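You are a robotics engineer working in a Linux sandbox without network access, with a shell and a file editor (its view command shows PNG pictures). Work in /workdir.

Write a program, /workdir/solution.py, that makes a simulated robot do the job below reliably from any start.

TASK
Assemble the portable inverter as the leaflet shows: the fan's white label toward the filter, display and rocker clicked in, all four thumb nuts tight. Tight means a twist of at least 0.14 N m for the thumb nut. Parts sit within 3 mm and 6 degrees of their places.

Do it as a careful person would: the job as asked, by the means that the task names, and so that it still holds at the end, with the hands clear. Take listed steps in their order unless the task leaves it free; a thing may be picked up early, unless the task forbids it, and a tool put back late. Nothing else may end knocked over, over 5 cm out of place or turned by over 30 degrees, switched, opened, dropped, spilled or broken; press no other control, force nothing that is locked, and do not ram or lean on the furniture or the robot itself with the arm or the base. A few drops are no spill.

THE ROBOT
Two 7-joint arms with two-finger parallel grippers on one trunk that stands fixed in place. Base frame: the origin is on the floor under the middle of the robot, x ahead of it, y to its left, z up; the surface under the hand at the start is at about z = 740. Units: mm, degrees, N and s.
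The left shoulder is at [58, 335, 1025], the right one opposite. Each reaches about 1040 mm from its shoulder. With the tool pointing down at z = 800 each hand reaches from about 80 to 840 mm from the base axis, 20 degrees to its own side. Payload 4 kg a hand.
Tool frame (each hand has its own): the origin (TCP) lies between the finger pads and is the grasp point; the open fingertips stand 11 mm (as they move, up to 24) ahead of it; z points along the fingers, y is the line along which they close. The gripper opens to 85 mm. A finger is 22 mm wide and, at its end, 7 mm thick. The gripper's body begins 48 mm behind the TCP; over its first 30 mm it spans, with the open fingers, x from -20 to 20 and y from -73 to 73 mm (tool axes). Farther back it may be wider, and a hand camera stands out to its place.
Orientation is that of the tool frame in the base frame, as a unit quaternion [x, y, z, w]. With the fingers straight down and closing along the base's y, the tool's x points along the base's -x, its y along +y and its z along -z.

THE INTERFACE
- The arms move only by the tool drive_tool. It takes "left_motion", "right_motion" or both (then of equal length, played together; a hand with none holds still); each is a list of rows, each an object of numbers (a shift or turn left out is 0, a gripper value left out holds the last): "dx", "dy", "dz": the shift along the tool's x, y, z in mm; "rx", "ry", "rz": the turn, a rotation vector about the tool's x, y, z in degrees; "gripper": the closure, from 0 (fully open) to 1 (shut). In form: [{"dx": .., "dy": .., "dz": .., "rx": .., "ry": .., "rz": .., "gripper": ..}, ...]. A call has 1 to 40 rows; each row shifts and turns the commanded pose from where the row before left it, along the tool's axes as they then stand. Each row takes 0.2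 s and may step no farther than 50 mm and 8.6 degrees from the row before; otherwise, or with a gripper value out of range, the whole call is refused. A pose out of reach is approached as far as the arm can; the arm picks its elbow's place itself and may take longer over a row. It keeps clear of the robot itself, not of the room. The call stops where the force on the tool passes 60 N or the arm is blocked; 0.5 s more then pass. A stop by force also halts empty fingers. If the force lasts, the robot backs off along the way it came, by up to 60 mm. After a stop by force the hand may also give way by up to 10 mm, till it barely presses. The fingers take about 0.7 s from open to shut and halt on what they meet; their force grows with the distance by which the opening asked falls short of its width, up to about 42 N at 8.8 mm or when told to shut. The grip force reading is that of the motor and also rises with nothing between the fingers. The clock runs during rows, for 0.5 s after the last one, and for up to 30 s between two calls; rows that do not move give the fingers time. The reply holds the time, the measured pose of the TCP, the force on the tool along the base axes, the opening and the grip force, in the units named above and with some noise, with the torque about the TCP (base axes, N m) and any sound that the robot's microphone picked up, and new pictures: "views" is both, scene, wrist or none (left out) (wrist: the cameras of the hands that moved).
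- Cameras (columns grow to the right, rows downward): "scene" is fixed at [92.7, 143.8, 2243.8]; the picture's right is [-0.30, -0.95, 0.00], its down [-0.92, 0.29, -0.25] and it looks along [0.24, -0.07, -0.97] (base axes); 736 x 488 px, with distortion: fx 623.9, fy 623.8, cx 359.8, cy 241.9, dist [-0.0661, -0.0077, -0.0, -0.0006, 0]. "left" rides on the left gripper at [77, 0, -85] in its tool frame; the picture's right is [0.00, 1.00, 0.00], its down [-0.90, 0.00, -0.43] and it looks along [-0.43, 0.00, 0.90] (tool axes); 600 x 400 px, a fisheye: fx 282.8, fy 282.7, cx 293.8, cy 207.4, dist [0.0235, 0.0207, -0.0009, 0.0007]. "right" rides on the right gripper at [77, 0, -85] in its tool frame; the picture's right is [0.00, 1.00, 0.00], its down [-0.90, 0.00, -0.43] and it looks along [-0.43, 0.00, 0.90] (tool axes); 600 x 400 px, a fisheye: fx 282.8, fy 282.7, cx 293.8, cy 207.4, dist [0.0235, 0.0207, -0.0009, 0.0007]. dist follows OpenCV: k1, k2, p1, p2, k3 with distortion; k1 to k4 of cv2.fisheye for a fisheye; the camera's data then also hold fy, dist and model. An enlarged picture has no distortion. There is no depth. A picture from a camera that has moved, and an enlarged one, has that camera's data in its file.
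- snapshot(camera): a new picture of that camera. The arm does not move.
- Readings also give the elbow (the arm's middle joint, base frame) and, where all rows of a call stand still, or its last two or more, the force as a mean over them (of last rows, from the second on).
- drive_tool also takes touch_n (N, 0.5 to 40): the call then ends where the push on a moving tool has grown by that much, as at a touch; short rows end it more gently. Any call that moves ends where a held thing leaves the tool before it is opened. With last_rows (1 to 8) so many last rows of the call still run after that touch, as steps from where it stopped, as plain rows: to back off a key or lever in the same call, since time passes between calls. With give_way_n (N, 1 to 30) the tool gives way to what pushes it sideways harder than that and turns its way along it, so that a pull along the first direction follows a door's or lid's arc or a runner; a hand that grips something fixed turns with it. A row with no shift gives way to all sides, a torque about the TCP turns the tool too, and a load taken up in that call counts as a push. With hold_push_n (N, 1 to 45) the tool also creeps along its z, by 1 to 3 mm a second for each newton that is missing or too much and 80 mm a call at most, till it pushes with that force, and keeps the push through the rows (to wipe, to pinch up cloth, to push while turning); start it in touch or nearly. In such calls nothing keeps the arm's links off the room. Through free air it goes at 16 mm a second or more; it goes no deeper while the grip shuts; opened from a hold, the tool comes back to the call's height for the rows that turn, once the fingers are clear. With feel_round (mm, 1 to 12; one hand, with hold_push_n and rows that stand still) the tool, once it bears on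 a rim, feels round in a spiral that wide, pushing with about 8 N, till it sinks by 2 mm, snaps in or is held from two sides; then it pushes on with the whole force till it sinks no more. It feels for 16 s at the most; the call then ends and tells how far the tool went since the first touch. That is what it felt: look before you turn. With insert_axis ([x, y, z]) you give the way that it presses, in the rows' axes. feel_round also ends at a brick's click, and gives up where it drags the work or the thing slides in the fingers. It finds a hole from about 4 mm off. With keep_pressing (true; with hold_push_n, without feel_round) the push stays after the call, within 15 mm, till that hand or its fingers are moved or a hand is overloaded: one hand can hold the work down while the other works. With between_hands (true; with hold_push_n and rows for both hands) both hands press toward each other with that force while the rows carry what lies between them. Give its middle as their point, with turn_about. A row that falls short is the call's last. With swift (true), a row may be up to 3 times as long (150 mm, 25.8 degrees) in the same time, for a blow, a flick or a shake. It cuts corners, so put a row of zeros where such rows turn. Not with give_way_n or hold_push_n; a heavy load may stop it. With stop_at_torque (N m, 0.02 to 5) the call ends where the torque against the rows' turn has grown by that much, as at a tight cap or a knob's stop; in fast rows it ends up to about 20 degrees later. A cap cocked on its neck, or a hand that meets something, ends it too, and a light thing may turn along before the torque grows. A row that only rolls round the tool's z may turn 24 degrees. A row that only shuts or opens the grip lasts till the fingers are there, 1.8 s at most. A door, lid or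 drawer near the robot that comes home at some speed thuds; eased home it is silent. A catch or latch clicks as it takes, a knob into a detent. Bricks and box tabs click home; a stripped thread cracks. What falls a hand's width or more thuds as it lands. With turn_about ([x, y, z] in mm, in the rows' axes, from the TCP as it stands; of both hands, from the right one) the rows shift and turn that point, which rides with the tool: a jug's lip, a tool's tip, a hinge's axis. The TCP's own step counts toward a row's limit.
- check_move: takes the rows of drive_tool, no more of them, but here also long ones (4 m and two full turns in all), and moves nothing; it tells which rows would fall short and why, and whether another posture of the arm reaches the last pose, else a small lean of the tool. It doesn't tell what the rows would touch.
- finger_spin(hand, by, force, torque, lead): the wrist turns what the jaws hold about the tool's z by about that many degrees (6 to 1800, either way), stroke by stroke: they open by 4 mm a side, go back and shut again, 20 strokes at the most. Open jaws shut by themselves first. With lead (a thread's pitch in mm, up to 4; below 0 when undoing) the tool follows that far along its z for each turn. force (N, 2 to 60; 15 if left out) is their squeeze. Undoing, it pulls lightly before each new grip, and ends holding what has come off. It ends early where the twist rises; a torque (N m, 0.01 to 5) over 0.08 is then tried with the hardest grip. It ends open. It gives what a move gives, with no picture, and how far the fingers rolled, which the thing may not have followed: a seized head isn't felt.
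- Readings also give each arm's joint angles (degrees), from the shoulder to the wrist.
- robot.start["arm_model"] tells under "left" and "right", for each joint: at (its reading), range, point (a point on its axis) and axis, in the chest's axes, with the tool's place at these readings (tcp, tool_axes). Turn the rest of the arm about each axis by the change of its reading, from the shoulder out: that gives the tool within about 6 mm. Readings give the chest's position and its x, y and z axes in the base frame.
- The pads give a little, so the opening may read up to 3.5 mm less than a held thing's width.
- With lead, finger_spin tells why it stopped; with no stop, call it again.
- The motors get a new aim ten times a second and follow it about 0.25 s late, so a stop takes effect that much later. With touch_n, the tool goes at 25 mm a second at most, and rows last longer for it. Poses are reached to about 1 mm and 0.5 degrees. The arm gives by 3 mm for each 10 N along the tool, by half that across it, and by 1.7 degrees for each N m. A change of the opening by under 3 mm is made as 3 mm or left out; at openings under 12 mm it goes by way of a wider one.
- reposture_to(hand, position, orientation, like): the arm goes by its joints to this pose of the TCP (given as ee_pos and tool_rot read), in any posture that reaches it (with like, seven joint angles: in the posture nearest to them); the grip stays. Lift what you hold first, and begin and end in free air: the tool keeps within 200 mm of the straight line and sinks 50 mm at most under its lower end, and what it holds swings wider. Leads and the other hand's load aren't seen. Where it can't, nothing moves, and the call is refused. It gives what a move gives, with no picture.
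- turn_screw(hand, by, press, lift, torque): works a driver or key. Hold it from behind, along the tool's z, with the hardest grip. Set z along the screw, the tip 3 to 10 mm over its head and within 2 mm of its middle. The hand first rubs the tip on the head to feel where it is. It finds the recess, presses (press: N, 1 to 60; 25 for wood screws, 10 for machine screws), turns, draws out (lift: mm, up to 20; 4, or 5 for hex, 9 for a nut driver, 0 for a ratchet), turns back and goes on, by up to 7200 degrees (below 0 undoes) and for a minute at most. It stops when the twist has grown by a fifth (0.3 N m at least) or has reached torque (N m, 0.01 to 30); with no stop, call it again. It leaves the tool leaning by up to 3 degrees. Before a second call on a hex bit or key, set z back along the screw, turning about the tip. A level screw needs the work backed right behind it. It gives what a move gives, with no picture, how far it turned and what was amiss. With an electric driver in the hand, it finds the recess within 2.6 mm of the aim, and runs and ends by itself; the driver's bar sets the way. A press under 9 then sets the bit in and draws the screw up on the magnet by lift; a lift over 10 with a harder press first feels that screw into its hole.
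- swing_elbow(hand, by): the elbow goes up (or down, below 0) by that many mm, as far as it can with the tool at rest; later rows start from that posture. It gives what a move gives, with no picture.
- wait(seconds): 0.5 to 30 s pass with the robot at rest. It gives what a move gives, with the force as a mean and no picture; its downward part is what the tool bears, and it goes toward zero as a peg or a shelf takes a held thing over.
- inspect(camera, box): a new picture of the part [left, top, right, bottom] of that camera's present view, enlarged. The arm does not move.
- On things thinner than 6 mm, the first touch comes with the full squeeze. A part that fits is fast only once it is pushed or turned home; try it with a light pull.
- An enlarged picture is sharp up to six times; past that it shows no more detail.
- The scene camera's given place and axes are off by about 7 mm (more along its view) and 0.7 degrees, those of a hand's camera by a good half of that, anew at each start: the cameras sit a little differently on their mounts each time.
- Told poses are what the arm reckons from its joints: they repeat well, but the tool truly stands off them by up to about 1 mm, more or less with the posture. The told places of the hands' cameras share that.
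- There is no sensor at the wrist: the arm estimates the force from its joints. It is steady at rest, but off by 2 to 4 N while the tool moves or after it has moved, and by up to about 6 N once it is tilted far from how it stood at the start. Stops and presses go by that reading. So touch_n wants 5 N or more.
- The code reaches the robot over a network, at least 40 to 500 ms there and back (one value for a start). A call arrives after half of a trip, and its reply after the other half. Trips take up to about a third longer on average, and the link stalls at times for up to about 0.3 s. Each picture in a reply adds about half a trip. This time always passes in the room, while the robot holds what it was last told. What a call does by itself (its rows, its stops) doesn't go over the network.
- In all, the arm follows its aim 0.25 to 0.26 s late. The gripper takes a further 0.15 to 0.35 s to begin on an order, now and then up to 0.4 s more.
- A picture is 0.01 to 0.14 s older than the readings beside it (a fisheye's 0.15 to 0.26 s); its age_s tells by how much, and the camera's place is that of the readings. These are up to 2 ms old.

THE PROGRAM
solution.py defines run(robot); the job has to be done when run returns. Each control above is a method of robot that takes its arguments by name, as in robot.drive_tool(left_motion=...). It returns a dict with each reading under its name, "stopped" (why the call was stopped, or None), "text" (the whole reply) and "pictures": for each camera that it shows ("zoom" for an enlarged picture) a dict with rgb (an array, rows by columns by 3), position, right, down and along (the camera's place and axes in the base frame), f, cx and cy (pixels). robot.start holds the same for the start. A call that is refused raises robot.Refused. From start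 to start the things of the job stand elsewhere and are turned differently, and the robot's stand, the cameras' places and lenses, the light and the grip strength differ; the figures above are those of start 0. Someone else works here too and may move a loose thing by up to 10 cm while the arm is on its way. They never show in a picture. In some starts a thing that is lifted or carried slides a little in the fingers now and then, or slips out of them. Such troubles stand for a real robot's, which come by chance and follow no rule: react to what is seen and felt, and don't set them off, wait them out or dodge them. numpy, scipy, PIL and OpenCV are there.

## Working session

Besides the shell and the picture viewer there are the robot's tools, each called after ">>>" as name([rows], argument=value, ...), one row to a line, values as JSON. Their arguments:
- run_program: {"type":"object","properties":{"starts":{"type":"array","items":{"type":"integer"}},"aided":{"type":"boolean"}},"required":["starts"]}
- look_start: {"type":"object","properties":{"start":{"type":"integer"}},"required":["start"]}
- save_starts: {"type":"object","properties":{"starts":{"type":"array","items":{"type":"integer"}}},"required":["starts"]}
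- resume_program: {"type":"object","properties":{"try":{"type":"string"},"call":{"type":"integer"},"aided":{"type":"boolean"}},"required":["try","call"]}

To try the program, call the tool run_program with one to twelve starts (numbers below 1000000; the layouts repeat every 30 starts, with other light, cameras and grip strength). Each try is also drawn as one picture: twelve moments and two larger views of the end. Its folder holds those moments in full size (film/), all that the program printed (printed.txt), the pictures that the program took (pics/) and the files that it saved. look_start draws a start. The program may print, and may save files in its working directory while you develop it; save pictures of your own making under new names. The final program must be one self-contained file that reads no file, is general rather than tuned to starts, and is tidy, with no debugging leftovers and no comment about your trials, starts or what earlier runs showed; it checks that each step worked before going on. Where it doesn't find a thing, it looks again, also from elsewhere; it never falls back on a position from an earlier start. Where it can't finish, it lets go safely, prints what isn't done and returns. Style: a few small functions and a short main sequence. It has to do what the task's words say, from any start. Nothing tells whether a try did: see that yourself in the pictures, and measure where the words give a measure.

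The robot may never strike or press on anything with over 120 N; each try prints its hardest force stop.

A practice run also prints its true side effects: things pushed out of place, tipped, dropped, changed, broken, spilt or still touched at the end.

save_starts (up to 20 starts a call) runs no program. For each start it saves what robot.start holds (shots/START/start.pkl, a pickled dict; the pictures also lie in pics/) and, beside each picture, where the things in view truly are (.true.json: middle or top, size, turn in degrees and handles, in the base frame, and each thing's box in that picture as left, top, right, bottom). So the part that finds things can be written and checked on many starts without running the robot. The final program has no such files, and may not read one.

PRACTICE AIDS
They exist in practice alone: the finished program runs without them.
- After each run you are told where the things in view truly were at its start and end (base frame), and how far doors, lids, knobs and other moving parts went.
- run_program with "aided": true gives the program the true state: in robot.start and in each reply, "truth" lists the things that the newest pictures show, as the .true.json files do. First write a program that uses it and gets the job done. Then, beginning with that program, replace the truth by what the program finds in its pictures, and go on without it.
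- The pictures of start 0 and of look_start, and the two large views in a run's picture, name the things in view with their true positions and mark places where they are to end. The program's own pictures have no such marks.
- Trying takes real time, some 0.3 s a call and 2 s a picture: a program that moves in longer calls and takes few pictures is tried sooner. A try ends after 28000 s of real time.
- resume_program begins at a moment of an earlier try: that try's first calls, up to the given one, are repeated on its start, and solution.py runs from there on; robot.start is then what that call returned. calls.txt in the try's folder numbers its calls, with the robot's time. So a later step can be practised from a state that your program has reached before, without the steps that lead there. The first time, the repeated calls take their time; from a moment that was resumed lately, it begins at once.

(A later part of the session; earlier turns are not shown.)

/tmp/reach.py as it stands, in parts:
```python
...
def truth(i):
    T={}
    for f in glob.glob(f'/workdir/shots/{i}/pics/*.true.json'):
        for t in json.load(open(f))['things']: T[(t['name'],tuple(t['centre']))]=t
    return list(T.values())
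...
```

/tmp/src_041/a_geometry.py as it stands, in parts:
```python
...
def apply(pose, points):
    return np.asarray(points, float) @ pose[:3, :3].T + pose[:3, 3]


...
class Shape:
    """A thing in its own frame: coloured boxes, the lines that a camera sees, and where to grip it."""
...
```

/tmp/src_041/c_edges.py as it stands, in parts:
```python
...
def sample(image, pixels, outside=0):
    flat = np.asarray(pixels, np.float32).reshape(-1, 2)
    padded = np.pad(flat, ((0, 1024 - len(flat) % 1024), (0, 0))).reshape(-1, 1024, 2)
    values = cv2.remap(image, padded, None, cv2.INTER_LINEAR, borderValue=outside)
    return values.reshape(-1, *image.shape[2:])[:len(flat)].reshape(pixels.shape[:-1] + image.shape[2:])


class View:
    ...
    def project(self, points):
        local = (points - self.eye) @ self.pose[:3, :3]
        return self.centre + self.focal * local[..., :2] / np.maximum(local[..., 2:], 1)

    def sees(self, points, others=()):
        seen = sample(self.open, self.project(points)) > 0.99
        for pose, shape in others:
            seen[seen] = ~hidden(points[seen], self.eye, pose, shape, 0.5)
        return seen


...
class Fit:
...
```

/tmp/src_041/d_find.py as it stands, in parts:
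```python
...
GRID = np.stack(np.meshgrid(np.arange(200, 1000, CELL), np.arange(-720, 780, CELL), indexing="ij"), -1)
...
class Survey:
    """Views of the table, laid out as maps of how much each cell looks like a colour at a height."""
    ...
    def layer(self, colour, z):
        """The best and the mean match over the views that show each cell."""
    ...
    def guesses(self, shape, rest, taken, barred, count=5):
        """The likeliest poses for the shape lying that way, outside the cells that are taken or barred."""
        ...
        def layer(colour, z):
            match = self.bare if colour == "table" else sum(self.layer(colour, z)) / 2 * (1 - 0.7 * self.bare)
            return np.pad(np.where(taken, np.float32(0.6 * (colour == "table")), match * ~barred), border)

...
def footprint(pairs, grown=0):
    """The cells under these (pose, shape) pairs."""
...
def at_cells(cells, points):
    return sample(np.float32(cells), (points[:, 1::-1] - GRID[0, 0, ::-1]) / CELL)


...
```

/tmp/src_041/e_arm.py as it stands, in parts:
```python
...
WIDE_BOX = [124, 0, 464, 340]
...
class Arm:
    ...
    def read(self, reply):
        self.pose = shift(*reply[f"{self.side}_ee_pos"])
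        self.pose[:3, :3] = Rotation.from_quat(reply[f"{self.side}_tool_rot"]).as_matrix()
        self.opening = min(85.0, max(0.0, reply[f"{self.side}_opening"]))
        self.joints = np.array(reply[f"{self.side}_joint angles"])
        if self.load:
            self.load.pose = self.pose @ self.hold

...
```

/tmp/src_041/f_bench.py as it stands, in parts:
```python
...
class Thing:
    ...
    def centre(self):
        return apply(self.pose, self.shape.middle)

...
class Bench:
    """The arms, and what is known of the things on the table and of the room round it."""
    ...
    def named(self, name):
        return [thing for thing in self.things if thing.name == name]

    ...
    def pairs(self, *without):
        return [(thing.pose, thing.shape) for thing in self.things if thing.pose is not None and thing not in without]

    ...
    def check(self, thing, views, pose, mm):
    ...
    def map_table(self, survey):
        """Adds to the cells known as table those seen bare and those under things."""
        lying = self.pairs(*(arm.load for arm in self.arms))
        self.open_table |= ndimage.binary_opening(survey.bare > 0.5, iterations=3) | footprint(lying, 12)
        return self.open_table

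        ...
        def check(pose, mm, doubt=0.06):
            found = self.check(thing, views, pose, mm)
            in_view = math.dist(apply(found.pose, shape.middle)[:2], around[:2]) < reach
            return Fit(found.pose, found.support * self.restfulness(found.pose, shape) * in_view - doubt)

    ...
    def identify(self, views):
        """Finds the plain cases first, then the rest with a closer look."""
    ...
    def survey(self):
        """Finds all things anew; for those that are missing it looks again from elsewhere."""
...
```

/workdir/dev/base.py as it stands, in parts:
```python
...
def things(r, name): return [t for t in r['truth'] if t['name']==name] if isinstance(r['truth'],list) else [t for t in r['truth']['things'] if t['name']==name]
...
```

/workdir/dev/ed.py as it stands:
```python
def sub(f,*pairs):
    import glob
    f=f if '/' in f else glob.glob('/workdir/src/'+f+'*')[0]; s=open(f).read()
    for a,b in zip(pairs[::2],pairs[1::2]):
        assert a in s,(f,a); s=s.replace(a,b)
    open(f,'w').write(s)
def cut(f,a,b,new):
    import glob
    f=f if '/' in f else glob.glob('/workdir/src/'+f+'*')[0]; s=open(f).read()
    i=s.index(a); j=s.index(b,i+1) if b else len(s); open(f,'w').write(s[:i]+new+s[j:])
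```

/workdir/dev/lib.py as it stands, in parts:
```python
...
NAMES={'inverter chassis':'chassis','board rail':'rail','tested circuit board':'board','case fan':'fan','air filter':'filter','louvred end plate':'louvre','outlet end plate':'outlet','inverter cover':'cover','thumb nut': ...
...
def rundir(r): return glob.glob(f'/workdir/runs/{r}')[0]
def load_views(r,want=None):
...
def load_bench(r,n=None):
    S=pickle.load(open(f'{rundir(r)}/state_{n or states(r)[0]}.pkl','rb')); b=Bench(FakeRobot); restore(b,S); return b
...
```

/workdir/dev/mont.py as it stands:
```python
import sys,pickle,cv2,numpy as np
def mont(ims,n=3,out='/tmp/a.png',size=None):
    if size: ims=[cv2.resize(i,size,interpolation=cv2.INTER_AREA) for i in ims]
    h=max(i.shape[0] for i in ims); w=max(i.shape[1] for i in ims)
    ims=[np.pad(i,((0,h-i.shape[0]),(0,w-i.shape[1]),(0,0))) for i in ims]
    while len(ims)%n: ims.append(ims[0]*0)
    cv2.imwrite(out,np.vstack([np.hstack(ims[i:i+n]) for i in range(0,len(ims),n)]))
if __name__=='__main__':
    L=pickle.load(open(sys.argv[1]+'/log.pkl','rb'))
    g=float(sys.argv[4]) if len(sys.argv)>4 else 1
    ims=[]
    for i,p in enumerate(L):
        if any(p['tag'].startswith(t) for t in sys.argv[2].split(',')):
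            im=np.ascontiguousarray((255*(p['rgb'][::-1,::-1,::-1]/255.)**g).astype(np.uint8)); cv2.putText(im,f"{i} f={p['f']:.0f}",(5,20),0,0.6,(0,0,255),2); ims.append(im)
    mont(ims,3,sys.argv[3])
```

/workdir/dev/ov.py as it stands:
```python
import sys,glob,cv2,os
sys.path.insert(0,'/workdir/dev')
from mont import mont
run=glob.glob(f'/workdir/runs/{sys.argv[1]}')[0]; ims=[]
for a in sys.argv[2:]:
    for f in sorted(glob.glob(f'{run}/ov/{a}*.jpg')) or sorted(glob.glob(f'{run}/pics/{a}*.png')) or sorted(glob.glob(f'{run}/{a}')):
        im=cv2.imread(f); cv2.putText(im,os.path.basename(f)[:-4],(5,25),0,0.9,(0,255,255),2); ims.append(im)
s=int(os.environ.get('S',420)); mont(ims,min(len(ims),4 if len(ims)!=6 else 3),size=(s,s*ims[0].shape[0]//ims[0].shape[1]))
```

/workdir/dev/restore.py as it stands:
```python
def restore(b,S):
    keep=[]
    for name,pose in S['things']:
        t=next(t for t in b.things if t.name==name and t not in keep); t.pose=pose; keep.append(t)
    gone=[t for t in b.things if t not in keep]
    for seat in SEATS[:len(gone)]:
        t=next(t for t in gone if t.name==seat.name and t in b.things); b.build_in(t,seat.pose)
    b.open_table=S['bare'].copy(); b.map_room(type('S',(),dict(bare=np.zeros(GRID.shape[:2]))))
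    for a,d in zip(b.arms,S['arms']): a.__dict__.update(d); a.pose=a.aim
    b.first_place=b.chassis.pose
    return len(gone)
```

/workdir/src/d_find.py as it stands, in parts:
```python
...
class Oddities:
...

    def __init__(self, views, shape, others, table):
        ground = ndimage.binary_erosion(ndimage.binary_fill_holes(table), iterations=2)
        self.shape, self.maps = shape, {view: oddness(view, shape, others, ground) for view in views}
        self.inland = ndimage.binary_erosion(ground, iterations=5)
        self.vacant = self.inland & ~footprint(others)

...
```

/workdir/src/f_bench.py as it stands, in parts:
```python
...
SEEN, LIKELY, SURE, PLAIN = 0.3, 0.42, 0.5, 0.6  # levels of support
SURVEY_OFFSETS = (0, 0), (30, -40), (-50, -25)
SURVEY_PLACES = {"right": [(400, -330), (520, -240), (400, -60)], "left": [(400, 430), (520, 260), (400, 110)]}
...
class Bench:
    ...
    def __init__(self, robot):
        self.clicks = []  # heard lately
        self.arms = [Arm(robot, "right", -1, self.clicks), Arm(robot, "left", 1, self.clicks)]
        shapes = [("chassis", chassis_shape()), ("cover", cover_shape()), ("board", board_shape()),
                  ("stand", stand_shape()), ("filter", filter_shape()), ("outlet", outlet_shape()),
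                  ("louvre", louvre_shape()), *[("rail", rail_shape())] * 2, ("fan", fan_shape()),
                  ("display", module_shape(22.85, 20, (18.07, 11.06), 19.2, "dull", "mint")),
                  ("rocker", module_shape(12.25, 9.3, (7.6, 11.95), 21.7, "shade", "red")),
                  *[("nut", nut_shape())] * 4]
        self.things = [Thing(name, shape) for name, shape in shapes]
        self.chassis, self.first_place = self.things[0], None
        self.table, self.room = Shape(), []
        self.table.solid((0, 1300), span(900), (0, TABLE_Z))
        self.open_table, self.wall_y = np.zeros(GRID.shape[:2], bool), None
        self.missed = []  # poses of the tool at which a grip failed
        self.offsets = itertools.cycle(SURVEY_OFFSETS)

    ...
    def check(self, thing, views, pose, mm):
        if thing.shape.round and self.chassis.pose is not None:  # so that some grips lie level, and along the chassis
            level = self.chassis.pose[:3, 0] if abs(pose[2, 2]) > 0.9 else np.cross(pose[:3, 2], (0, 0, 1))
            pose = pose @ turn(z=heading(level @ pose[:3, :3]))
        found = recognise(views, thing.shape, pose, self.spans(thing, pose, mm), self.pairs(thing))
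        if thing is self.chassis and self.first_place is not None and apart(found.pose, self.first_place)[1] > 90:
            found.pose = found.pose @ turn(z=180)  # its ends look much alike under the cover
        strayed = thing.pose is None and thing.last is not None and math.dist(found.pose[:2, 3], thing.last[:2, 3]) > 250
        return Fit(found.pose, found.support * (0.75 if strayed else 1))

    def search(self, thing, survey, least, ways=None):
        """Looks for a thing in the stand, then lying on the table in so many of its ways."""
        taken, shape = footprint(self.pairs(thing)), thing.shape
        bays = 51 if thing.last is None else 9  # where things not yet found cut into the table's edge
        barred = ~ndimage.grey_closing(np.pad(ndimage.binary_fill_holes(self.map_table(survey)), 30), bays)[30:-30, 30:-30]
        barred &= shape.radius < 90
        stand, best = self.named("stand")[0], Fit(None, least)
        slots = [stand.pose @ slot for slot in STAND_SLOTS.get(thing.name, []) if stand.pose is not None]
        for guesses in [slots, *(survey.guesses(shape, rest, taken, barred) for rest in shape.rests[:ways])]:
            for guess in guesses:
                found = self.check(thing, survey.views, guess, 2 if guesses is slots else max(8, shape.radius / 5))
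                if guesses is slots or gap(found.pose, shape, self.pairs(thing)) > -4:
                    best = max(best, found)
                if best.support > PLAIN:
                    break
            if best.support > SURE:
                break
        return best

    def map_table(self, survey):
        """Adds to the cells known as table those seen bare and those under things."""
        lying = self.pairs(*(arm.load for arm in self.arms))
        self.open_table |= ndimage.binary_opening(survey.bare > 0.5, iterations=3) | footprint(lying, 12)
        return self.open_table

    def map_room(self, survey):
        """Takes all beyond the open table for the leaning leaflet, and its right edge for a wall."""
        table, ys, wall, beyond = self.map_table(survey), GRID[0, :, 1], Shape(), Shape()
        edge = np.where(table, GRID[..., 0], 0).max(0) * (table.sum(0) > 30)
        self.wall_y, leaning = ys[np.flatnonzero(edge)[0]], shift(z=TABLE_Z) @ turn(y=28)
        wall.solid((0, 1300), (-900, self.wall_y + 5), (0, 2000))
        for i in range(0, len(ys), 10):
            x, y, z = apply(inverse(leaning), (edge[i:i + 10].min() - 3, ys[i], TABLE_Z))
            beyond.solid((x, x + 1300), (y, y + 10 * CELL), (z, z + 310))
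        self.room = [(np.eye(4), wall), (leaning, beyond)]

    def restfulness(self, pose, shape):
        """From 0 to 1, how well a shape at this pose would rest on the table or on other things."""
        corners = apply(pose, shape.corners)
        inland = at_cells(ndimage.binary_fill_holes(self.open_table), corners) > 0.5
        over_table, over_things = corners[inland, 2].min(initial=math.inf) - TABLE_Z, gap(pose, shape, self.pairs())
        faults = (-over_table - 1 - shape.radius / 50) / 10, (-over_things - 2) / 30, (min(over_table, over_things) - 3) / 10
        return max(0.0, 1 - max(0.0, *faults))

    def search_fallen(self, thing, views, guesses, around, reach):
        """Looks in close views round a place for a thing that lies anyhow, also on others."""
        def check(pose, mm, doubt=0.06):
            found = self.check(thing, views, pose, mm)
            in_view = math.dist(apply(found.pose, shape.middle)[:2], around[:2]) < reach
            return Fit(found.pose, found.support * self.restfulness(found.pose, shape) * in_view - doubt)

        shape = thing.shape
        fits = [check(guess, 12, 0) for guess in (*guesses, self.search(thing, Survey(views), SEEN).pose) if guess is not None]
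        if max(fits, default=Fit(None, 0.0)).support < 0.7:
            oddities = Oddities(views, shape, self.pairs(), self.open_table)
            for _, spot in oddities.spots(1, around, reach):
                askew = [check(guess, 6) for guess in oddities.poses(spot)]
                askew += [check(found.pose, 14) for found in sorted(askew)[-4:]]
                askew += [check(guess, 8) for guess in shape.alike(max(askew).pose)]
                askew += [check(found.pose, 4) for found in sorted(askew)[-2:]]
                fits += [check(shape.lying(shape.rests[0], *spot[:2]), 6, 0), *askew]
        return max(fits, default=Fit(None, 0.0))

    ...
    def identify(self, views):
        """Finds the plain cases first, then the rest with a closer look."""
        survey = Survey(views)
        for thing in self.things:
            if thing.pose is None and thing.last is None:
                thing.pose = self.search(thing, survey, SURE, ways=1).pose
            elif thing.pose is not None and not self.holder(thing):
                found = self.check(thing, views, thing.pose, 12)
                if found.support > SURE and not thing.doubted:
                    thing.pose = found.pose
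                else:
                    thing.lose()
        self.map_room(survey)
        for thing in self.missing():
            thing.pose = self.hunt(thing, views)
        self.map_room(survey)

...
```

```bash
cd /workdir; Q=1 python dev/sum.py '041*' | cut -c1-1100
```

```text
## 041_start330 L0
nut@579 [r22 t0] [l22 t0] !the nut is not where it should be <reach_for>look_at>refit> | !The inverter is assembled. | !== END call=735 t=1250.7 real=1264 cpu=104
## 041_start334 L4
rail@83 [l16 t0] !~'thud' !LEFT !the rail slipped from the fingers <travel>swing_to>call> | filter@218 [r3 t0] !LEFT !the filter slipped from the fingers <feel_to>drive>call> | filter@271 [r60 t1] !feel !NOT-IN(-0.3,8.9,10.7) [l3 t11] !the filter is not where it should be <reach_for>look_at>refit> | !The inverter is assembled. | !== END call=901 t=1652.0 real=1707 cpu=170
## 041_start336 L6
!The inverter is assembled. | !== END call=692 t=1075.2 real=1164 cpu=89
## 041_start347 L17
outlet@416 [r2 t0] !LEFT !the outlet slipped from the fingers <feel_to>drive>call> | nut@869 [r22 t15] [l22 t0] !the nut is not where it should be <reach_for>look_at>refit> | !The inverter is assembled. | !== END call=1023 t=2153.3 real=2225 cpu=418
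## 041_start351 L21
cover@367 [l15 t0] !the cover is not where it should be <reach_for>look_at>refit> | !The inverter is assembled. | !== END call=766 t=1259.2 real=1317 cpu=145
## 041_start355 L25
rail@184 [r16 t0] !LEFT !the rail slipped from the fingers <feel_to>drive>call> | rail@300 [l17 t15] !the rail is not where it should be <reach_for>look_at>refit> | rail@375 !no hand gets at the rail <mount>fetch>make_room> | rail@415 [l17 t16] !the rail is not where it should be <reach_for>look_at>refit> | rail@520 [l17 t45] !something is in the way of the rail <pick_up>take_hold>reach_for> | rail@603 [l17 t15] !the rail is not where it should be <reach_for>look_at>refit> | rail@652 [r17 t28] [l17 t13] !something is in the way of the rail <pick_up>take_hold>reach_for> | rail@768 [l17 t15] !the rail is not where it should be <reach_for>look_at>refit> | rail@829 [l17 t11] !the left arm falls short <take_hold>reach_for>move_to> | !Not done: rail, fan, filter, board, outlet, louvre, cover, display, rocker, nut, nut, nut, | !== END call=846 t=3032.1 real=2967 cpu=1081
## 041_start356 L26
rail@136 [l16 t0] !~'thud' !LEFT !the rail slipped from the fingers <travel>swing_to>call> | outlet@358 [l2 t15] !LEFT !the outlet slipped from the fingers <feel_to>drive>call> !LEFT | nut@801 [r22 t0] !LEFT !the nut slipped from the fingers <feel_to>drive>call> | !The inverter is assembled. | !== END call=964 t=2031.7 real=2001 cpu=277
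## 041_start357 L27
rail@84 [l16 t0] !the rail is not where it should be <reach_for>look_at>refit> | !The inverter is assembled. | !== END call=731 t=1141.6 real=1170 cpu=94
## 041_start358 L28
!The inverter is assembled. | !== END call=652 t=1010.2 real=1083 cpu=82
## 041_start359 L29
!The inverter is assembled. | !== END call=674 t=1031.4 real=1073 cpu=81
```

```bash
cd /workdir && grep -v "^  #\|check" runs/041_start355/log.txt | cut -c1-250 | head -70
```

```text
CLOSE left [525.76 -17.16 785.5 ] 10
MOUNT [-0.66 -2.42 -2.    0.38 -0.17 -0.28]
MOUNTINFO ([0.88, 0.85, 0.86], np.float64(0.34))
CLOSE right [525.76 -17.16 785.5 ] 29
MOUNT [-2.7   2.57  4.38 -0.07  0.29 -0.26]
MOUNTINFO ([0.85, 0.85, 0.86], np.float64(0.19))
HUNT rail 40
CLOSE left [736.66 153.92 748.1 ] 40
CLOSE left [884. 384. 746.] 56
CLOSE left [725. 456. 746.] 70
CLOSE left [467. 309. 746.] 86
HUNTED rail None
SURVEY 102 wall -576.0 [('chassis', [521, -20, 786]), ('cover', [724, 384, 794]), ('board', [427, 323, 764]), ('stand', [608, -267, 758]), ('filter', [608, -267, 777]), ('outlet', [599, -216, 785]), ('louvre', [664, -447, 749]), ('rail', [396, 50, 74
HUNT cover 122
CLOSE left [692. 411. 746.] 122
HUNTED cover (array([699., 437., 794.]), array([0., 0., 1.]))
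HUNT rail 138
CLOSE left [732.92 149.45 748.88] 138
CLOSE left [962. 219. 746.] 154
CLOSE left [836. 465. 746.] 168
HUNTED rail (array([736., 149., 748.]), array([0., 1., 0.]))
SURVEY 184 wall -576.0 [('chassis', [522, -20, 786]), ('cover', [699, 437, 794]), ('board', [427, 323, 764]), ('stand', [608, -267, 758]), ('filter', [608, -267, 777]), ('outlet', [599, -217, 785]), ('louvre', [665, -447, 748]), ('rail', [396, 50, 74
== STEP 0 rail call=184 t=644.2 real=899 cpu=316
TAKE rail right w=16.2 tilt=0 cost=1.6 lean=0 grip=[-25.     0.    26.25   0.   180.     0.  ]
  FIT refit rail v[188] s=0.80 c=0.98 n=[190] d=[-0.24 -0.04  0.    0.    0.   -0.1 ]
  FIT refit rail v[192] s=0.83 c=0.99 n=[119] d=[-0.28  0.18  0.    0.    0.   -0.01]
Trouble: the rail slipped from the fingers
WHERE persist > mount > fetch > pick_up > move_to > feel_to > drive > call
HUNT board 221
CLOSE left [428. 291. 746.] 221
HUNTED board (array([427., 324., 764.]), array([0., 0., 1.]))
HUNT rail 237
CLOSE left [401.  33. 746.] 237
HUNTED rail (array([396.,  49., 749.]), array([0., 0., 1.]))
SURVEY 253 wall -576.0 [('chassis', [522, -20, 786]), ('cover', [699, 438, 794]), ('board', [427, 324, 764]), ('stand', [608, -267, 758]), ('filter', [609, -267, 777]), ('outlet', [599, -216, 785]), ('louvre', [665, -447, 749]), ('rail', [396, 49, 74
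== STEP 0 rail call=253 t=876.9 real=1085 cpu=375
TAKE rail right w=16.2 tilt=0 cost=1.6 lean=0 grip=[-25.     0.    26.25   0.   180.     0.  ]
  FIT refit rail v[257] s=0.81 c=0.98 n=[190] d=[-0.42  0.02  0.    0.    0.   -0.1 ]
  FIT refit rail v[261] s=0.85 c=0.99 n=[116] d=[-0.11  0.01  0.    0.    0.   -0.02]
  FIT refit chassis v[269] s=0.88 c=1.00 n=[225] d=[ 0.01 -0.19  0.    0.    0.   -0.04]
  FIT side_view chassis v[273] s=0.77 c=1.00 n=[568] d=[-0.41  0.42  0.    0.    0.    0.17]
  FIT refit rail v[271, 273] s=0.73 c=0.99 n=[90, 121] d=[-0.11 -0.03  0.89  0.11 -0.87  0.01]
  FIT side_view chassis v[279] s=0.75 c=0.99 n=[485] d=[-0.09  0.47  0.    0.    0.    0.15]
  FIT refit rail v[277, 279] s=0.70 c=0.96 n=[90, 118] d=[-0.13  0.07 -0.8  -0.1   0.49 -0.06]
  FIT side_view chassis v[284] s=0.76 c=1.00 n=[485] d=[-0.1   0.47  0.    0.    0.    0.15]
  FIT refit rail v[282, 284] s=0.72 c=0.96 n=[90, 118] d=[-0.1   0.05 -0.04 -0.03  0.04  0.03]
  FIT side_view chassis v[289] s=0.76 c=1.00 n=[485] d=[-0.08  0.48  0.    0.    0.    0.15]
  FIT refit rail v[287, 289] s=0.74 c=0.96 n=[90, 118] d=[-0.    0.01 -0.01 -0.   -0.01  0.01]
HEIGHT rail True [ 0.26 -0.39  0.21 -0.08  0.05 -0.07] hold [-0.27  0.1   0.03 -0.02 -0.36 -0.01]
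  FIT side_view chassis v[300] s=0.77 c=1.00 n=[334] d=[-0.1   0.45  0.    0.    0.    0.12]
  FIT refit rail v[298, 300] s=0.80 c=0.98 n=[130, 161] d=[ 0.08 -0.09  0.51  0.23 -0.19 -0.03]
ERROR rail -1.62 -1.36
== STEP 1 rail call=300 t=949.9 real=1145 cpu=378
TAKE rail left w=17.75 tilt=15 cost=6.3 lean=0 grip=[ -55.96   25.23    8.9   -15.7   119.27 -119.27]
  FIT refit rail v[306] s=0.48 c=0.29 n=[140] d=[ 6.17  0.    8.43 -0.    1.39  0.  ]
Trouble: the rail is not where it should be
WHERE persist > mount > fetch > hand_over > pick_up > take_hold > reach_for > look_at > refit
HUNT rail 327
CLOSE left [740.  72. 746.] 327
CLOSE left [731. 159. 746.] 343
CLOSE left [734. 129. 746.] 359
HUNTED rail (array([732., 147., 748.]), array([-0.  , -0.95,  0.31]))
SURVEY 375 wall -576.0 [('chassis', [521, -20, 786]), ('cover', [699, 438, 794]), ('board', [427, 323, 764]), ('stand', [609, -267, 758]), ('filter', [609, -267, 777]), ('outlet', [599, -216, 785]), ('louvre', [664, -447, 749]), ('rail', [732, 147, 7
== STEP 1 rail call=375 t=1253.4 real=1421 cpu=495
Trouble: no hand gets at the rail
WHERE persist > mount > fetch > make_room
HUNT rail 399
CLOSE left [737. 108. 746.] 399
HUNTED rail (array([732., 132., 755.]), array([0.02, 0.96, 0.28]))
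SURVEY 415 wall -576.0 [('chassis', [521, -20, 786]), ('cover', [699, 438, 794]), ('board', [427, 323, 764]), ('stand', [609, -267, 758]), ('filter', [609, -267, 777]), ('outlet', [599, -216, 785]), ('louvre', [665, -447, 749]), ('rail', [732, 132, 7
```

```bash
cd /workdir && ls runs/041_start355/ov | head -40 | tr '\n' ' '; grep -n "check rail" runs/041_start355/log.txt | head -30; S=420 python dev/ov.py 041_start355 004 007 010 023 026 029 045 050 055 143 148 153
```

```text
004_survey.jpg 007_survey.jpg 010_survey.jpg 023_survey.jpg 026_survey.jpg 029_survey.jpg 043_survey.jpg 045_hunt.jpg 048_survey.jpg 050_hunt.jpg 053_survey.jpg 055_hunt.jpg 059_survey.jpg 061_hunt.jpg 063_survey.jpg 065_hunt.jpg 067_survey.jpg 069_hunt.jpg 073_survey.jpg 075_hunt.jpg 078_survey.jpg 080_hunt.jpg 083_survey.jpg 085_hunt.jpg 089_survey.jpg 091_hunt.jpg 094_survey.jpg 096_hunt.jpg 099_survey.jpg 101_hunt.jpg 105_survey.jpg 108_survey.jpg 111_survey.jpg 115_survey.jpg 118_survey.jpg 121_survey.jpg 125_survey.jpg 127_hunt.jpg 130_survey.jpg 132_hunt.jpg 32:   check rail [396.  50. 749.] 0.80
33:   check rail [732. 153. 749.] 0.45
34:   check rail [730. 211. 749.] 0.27
35:   check rail [731. 183. 749.] 0.31
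36:   check rail [725. 212. 749.] 0.29
37:   check rail [735. 244. 749.] 0.23
46:   check rail [732. 153. 749.] 0.45
47:   check rail [730. 211. 749.] 0.27
48:   check rail [731. 183. 749.] 0.31
49:   check rail [725. 212. 749.] 0.29
50:   check rail [735. 244. 749.] 0.23
51:   check rail [735. 153. 748.] 0.47
52:   check rail [717. 171. 748.] 0.16
53:   check rail [730. 213. 748.] 0.28
54:   check rail [729. 217. 748.] 0.28
55:   check rail [734. 147. 748.] 0.44
56:   check rail [737. 154. 748.] 0.53
57:   check rail [733. 192. 748.] 0.35
58:   check rail [721. 199. 748.] 0.30
59:   check rail [730. 217. 748.] 0.30
60:   check rail [732. 135. 748.] 0.41
65:   check rail [732. 154. 749.] 0.32
66:   check rail [729. 184. 749.] 0.25
67:   check rail [732. 159. 749.] 0.30
68:   check rail [910. 282. 749.] 0.14
69:   check rail [726. 217. 749.] 0.20
70:   check rail [737. 150. 748.] 0.40
71:   check rail [729. 222. 748.] 0.18
72:   check rail [734. 178. 748.] 0.30
73:   check rail [729. 217. 748.] 0.21
```

View /tmp/a.png

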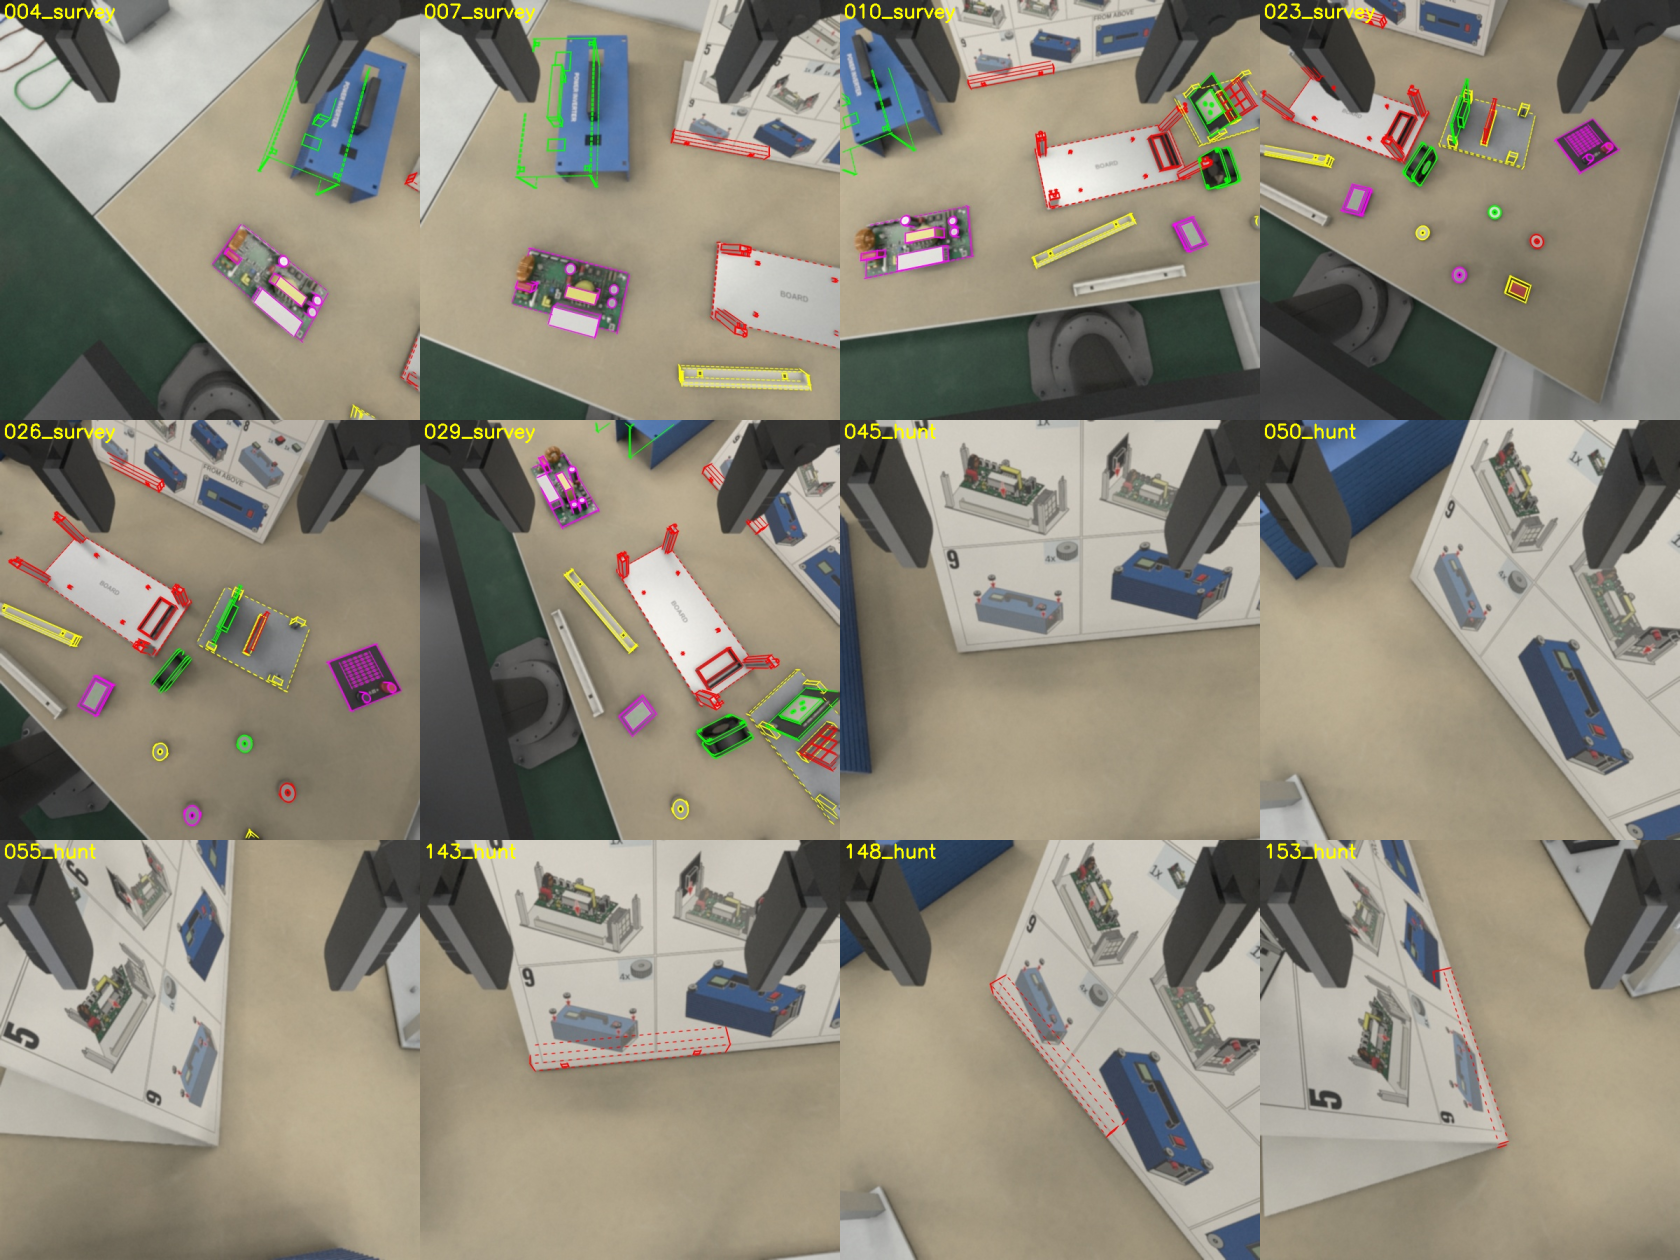

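```bash
cd /workdir && export OMP_NUM_THREADS=1 OPENBLAS_NUM_THREADS=1; ls dev; cat dev/t_survey.py 2>/dev/null | head -40; cat > /tmp/t7.py <<'X'
exec(open('/workdir/dev/lib.py').read())
V=load_views('041_start355',lambda m:m['n']<=40 and m['box']==WIDE_BOX); print(list(V)); views=list(V.values())
b=load_bench('041_start355',184); t=b.named('rail')[1]; t.pose=None
print([a.table_tint for a in b.arms])
S=Survey(views); sh=t.shape
for g in S.guesses(sh,sh.rests[0],footprint(b.pairs()),np.zeros(GRID.shape[:2],bool),count=25):
    f=b.check(t,views,g,17); print(apply(g,sh.middle).round(),round(f.support,2))
for v in views:
    P=np.array([[329,y,748] for y in (-60,-10,40)]+[[355,-10,740],[395,50,748]],float); px=v.project(P); print(v.m['n'],v.sees(P),(sample(v.tints,px)-v.table_tint).round(2).tolist())
pale=S.layer('pale',752)
im=np.hstack([S.bare,pale[0],pale[1],b.open_table])[::-1,::-1]; cv2.imwrite('/tmp/a.png',np.vstack(np.hsplit((im*255).astype('u1'),2)))
X
python /tmp/t7.py
```

```text
ba.py
base.py
dims_chassis.txt
dims_parts.txt
drop.py
dsum.sh
e1.py
ed.py
fast.py
hook.py
kin.py
lg.sh
lib.py
lowfits.py
lows.py
m_chassis.py
m_finger.py
m_parts.py
meas.py
mkres.sh
mont.py
mount3.pkl
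ov.py
pick.py
plan.sh
reach.py
res_slip.py
restore.py
resume.py
shots.py
slides.py
states
sum.py
t_fallen.py
t_found.py
t_lean.py
t_odd.py
t_parts.py
t_plan.py
t_survey.py
t_takes.py
t_twin.py
toss.py
# offline identify() from a run's first six wide views; writes /workdir/dev/states/L<layout>.pkl
exec(open('/workdir/dev/lib.py').read())
only=os.environ.get('V',''); os.makedirs('/workdir/dev/states',exist_ok=True); cv2.setNumThreads(1)
for r in sys.argv[1:]:
    n0=states(r)[0]; V=list(load_views(r,lambda m:m['box']==WIDE_BOX and m['n']<=n0).values()); V=[v for v in V if v.m['side']=='right'][-3:]+[v for v in V if v.m['side']=='left'][-3:]
    b=Bench(FakeRobot); L=int(rundir(r).split('start')[1])%30; T=truth(L); log={}; old=b.check
    def chk(t,*a):
        f=old(t,*a); log.setdefault(t,[]).append((f.support,apply(f.pose,t.shape.middle))); return f
    b.check=chk; t0=time.time(); out=[r[-3:]]; b.close_views=lambda a,p,r:out.append(f'CLOSE{p.round()}') or []; b.park=lambda a:None
    b.identify(V)
    for t in b.things:
        err=lambda c:min(np.hypot(*(c-q['centre'])[:2]) for q in T if NAMES[q['name']]==t.name); l=log.get(t,[])
        tr,fa=max([s for s,c in l if err(c)<9],default=0),max([s for s,c in l if err(c)>=9],default=0)
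        if tr<0.58 or fa>0.4 or t.pose is None: out.append('%s %.2f/%.2f'%(t.name[:4],tr,fa)+(' MISS' if t.pose is None else ' BAD%s'%t.centre.round() if err(t.centre)>9 else ''))
        if t.name==only: print([(round(s,2),c.round()) for s,c in l])
    print(*out,'%.0fs'%(time.time()-t0),flush=True)
    S=pickle.load(open(f'{rundir(r)}/state_{n0}.pkl','rb')); S.update(things=[(t.name,t.pose) for t in b.things],bare=b.open_table,wall=b.wall_y,room=b.room[0][1].boxes)
    pickle.dump(S,open(f'/workdir/dev/states/L{L:02d}.pkl','wb'))
mont([overlay(v,b.pairs()) for v in V])
[4, 7, 10, 23, 26, 29]
[array([4.66, 0.32, 0.06], dtype=float32), array([4.88, 0.32, 0.07], dtype=float32)]
[329.  -9. 749.] 0.73
[329.  12. 749.] 0.71
[329. -30. 749.] 0.73
[ 854. -162.  749.] 0.51
[803. 234. 749.] 0.44
[737. 153. 749.] 0.48
[824. 237. 749.] 0.45
[ 875. -162.  749.] 0.57
[ 530. -588.  749.] 0.38
[746.  72. 749.] 0.52
[797. 612. 749.] 0.31
[533. 612. 749.] 0.35
[389. 612. 749.] 0.31
[410. 612. 749.] 0.31
[434. 612. 749.] 0.31
[455. 612. 749.] 0.29
[476. 612. 749.] 0.32
[497. 612. 749.] 0.34
[554. 612. 749.] 0.31
[ 509. -588.  749.] 0.37
[764. 612. 749.] 0.35
[ 569. -588.  749.] 0.38
[581. 612. 749.] 0.3
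[830. 612. 749.] 0.32
[719. 612. 749.] 0.33
4 [False False False False False] [[-4.880000114440918, -0.3199999928474426, -0.07000000029802322], [-4.880000114440918, -0.3199999928474426, -0.07000000029802322], [-4.880000114440918, -0.3199999928474426, -0.07000000029802322], [-4.880000114440918, -0.3199999928474426, -0.07000000029802322], [-4.880000114440918, -0.3199999928474426, -0.07000000029802322]]
7 [False False False False  True] [[-4.880000114440918, -0.3199999928474426, -0.07000000029802322], [-4.880000114440918, -0.3199999928474426, -0.07000000029802322], [-4.880000114440918, -0.3199999928474426, -0.07000000029802322], [-4.880000114440918, -0.3199999928474426, -0.07000000029802322], [0.14000000059604645, -0.1899999976158142, -0.029999999329447746]]
10 [ True  True  True  True  True] [[0.2800000011920929, -0.23000000417232513, -0.03999999910593033], [0.25999999046325684, -0.23000000417232513, -0.03999999910593033], [0.20000000298023224, -0.2199999988079071, -0.03999999910593033], [-0.25999999046325684, -0.009999999776482582, 0.0], [0.009999999776482582, -0.1899999976158142, -0.029999999329447746]]
23 [ True  True  True  True  True] [[0.4300000071525574, -0.23000000417232513, -0.03999999910593033], [0.36000001430511475, -0.23000000417232513, -0.03999999910593033], [0.3799999952316284, -0.23000000417232513, -0.03999999910593033], [-0.09000000357627869, 0.0, 0.0], [0.38999998569488525, -0.20999999344348907, -0.03999999910593033]]
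26 [ True  True  True  True  True] [[0.36000001430511475, -0.23000000417232513, -0.03999999910593033], [0.4399999976158142, -0.23000000417232513, -0.03999999910593033], [0.49000000953674316, -0.23000000417232513, -0.03999999910593033], [-0.17000000178813934, 0.0, -0.0], [0.20999999344348907, -0.20000000298023224, -0.029999999329447746]]
29 [ True  True  True  True  True] [[0.41999998688697815, -0.23000000417232513, -0.03999999910593033], [0.3799999952316284, -0.23000000417232513, -0.03999999910593033], [0.33000001311302185, -0.2199999988079071, -0.03999999910593033], [-0.09000000357627869, -0.009999999776482582, -0.0], [0.33000001311302185, -0.20000000298023224, -0.029999999329447746]]
```

View /tmp/a.png

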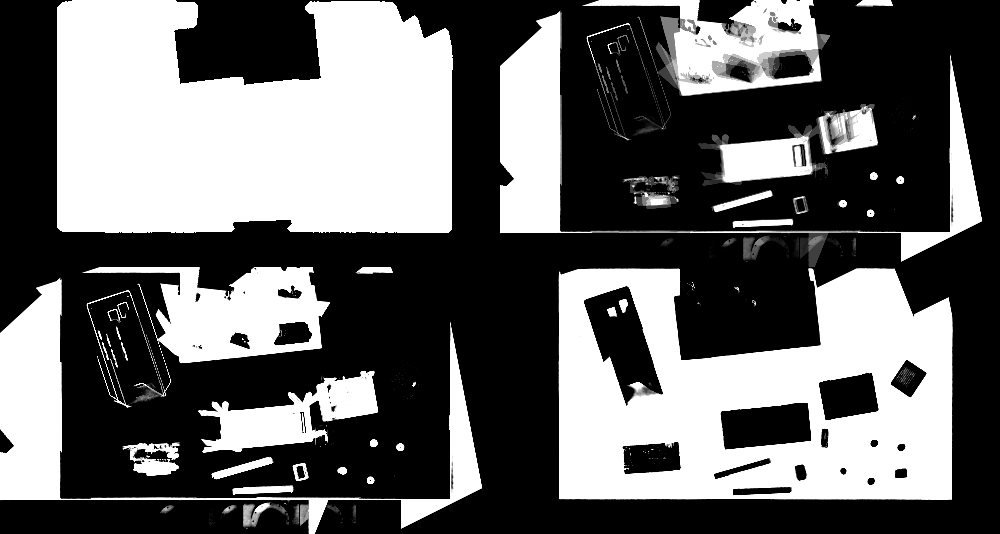

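```bash
cd /workdir && export OMP_NUM_THREADS=1 OPENBLAS_NUM_THREADS=1; cat > /tmp/e.py <<'X'
exec(open('/workdir/dev/ed.py').read())
sub('f','''        self.open_table, self.wall_y = np.zeros(GRID.shape[:2], bool), None
''','''        self.open_table, self.inland = np.zeros((2, *GRID.shape[:2]), bool)
        self.wall_y = None
''',
'''        return Fit(found.pose, found.support * (0.75 if strayed else 1))
''','''        offshore = thing.shape.radius < LARGE and at_cells(self.inland, apply(found.pose, [thing.shape.middle]))[0] < 0.5
        return Fit(found.pose, found.support * (0.75 if strayed else 1) * (0.7 if offshore else 1))
''',
'''        bays = 51 if thing.last is None else 9  # where things not yet found cut into the table's edge
        barred = ~ndimage.grey_closing(np.pad(ndimage.binary_fill_holes(self.map_table(survey)), 30), bays)[30:-30, 30:-30]
        barred &= shape.radius < 90
''','''        self.map_table(survey)
        bays = 65 if thing.last is None else 9  # where things not yet found cut into the table's edge
        barred = ~ndimage.grey_closing(np.pad(self.inland, 40), bays)[40:-40, 40:-40] & (shape.radius < LARGE)
''',
'''        """Adds to the cells known as table those seen bare and those under things."""
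        lying = self.pairs(*(arm.load for arm in self.arms))
        self.open_table |= ndimage.binary_opening(survey.bare > 0.5, iterations=3) | footprint(lying, 12)
        return self.open_table
''','''        """Adds to the open table the cells seen bare or under things, and to the inland all that they enclose."""
        lying, bare = self.pairs(*(arm.load for arm in self.arms)), survey.bare > 0.5
        self.open_table |= ndimage.binary_opening(bare, iterations=3) | footprint(lying, 12)
        self.inland |= ndimage.binary_fill_holes(ndimage.binary_propagation(self.open_table, mask=bare))
''',
'''        table, ys, wall, beyond = self.map_table(survey), GRID[0, :, 1], Shape(), Shape()
''','''        self.map_table(survey)
        table, ys, wall, beyond = self.open_table, GRID[0, :, 1], Shape(), Shape()
''',
'at_cells(ndimage.binary_fill_holes(self.open_table), corners)','at_cells(self.inland, corners)',
'self.pairs(), self.open_table)','self.pairs(), self.inland)',
'''SURVEY_OFFSETS =''','''LARGE = 90  # things over this radius may reach beyond the table that is in sight
SURVEY_OFFSETS =''',
'''        survey = Survey(views)
        for thing in self.things:
''','''        survey = Survey(views)
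        self.map_table(survey)
        for thing in self.things:
''')
sub('d','''others, table):
        ground = ndimage.binary_erosion(ndimage.binary_fill_holes(table), iterations=2)''','''others, inland):
        ground = ndimage.binary_erosion(inland, iterations=2)''')
X
python /tmp/e.py; cat > dev/t_survey2.py <<'X'
# offline identify() from a run's first six wide views
exec(open('/workdir/dev/lib.py').read())
cv2.setNumThreads(1); ims=[]
for r in sys.argv[2:]:
    V=list(load_views(r,lambda m:m['box']==WIDE_BOX and m['n']<=35).values())
    b=Bench(FakeRobot); L=int(rundir(r).split('start')[1])%30; T=truth(L); log={}; old=b.check
    def chk(t,*a):
        f=old(t,*a); log.setdefault(t,[]).append((f.support,apply(f.pose,t.shape.middle))); return f
    b.check=chk; t0=time.time(); out=[r[-3:],'L%d'%L,len(V)]; b.hunt=lambda t,v:None
    b.identify(V)
    for t in b.things:
        err=lambda c:min(np.hypot(*(c-q['centre'])[:2]) for q in T if NAMES[q['name']]==t.name); l=log.get(t,[])
        tr,fa=max([s for s,c in l if err(c)<9],default=0),max([s for s,c in l if err(c)>=9],default=0)
        if tr<0.58 or fa>0.4 or t.pose is None: out.append('%s %.2f/%.2f'%(t.name[:4],tr,fa)+(' MISS' if t.pose is None else ' BAD%s'%t.centre.round() if err(t.centre)>9 else ''))
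    print(*out,'%.0fs'%(time.time()-t0),flush=True)
    ims.append(np.dstack([b.inland*255,b.open_table*160+b.inland*95,(b.open_table&~footprint(b.pairs()))*255]).astype('u1')[::-1,::-1])
while len(ims)%3: ims.append(ims[0]*0)
cv2.imwrite(sys.argv[1],np.vstack([np.hstack(ims[i:i+3]) for i in range(0,len(ims),3)]))
X
(python dev/t_survey2.py /tmp/a.png $(cd runs; ls -d 041* 036*) > /tmp/s1 2>&1 & python dev/t_survey2.py /tmp/b.png $(cd runs; ls -d 037*) > /tmp/s2 2>&1; wait); cat /tmp/s1 /tmp/s2
```

```text
302 L2 6 stan 0.58/0.25 15s
309 L9 6 boar 0.47/0.10 MISS 14s
330 L0 6 15s
334 L4 6 13s
336 L6 6 louv 0.29/0.15 MISS 14s
347 L17 6 louv 0.17/0.16 MISS nut 0.24/0.25 MISS 16s
351 L21 6 stan 0.56/0.26 louv 0.00/0.13 MISS rail 0.54/0.33 16s
355 L25 6 14s
356 L26 6 boar 0.49/0.20 MISS stan 0.54/0.23 louv 0.29/0.15 MISS rail 0.53/0.33 18s
357 L27 6 12s
358 L28 6 13s
359 L29 6 11s
310 L10 6 boar 0.56/0.25 13s
311 L11 6 boar 0.53/0.19 stan 0.54/0.24 15s
312 L12 6 14s
314 L14 6 louv 0.56/0.22 13s
315 L15 6 stan 0.50/0.33 14s
316 L16 6 louv 0.58/0.23 16s
318 L18 6 12s
319 L19 6 boar 0.57/0.27 14s
320 L20 6 14s
324 L24 6 12s
```

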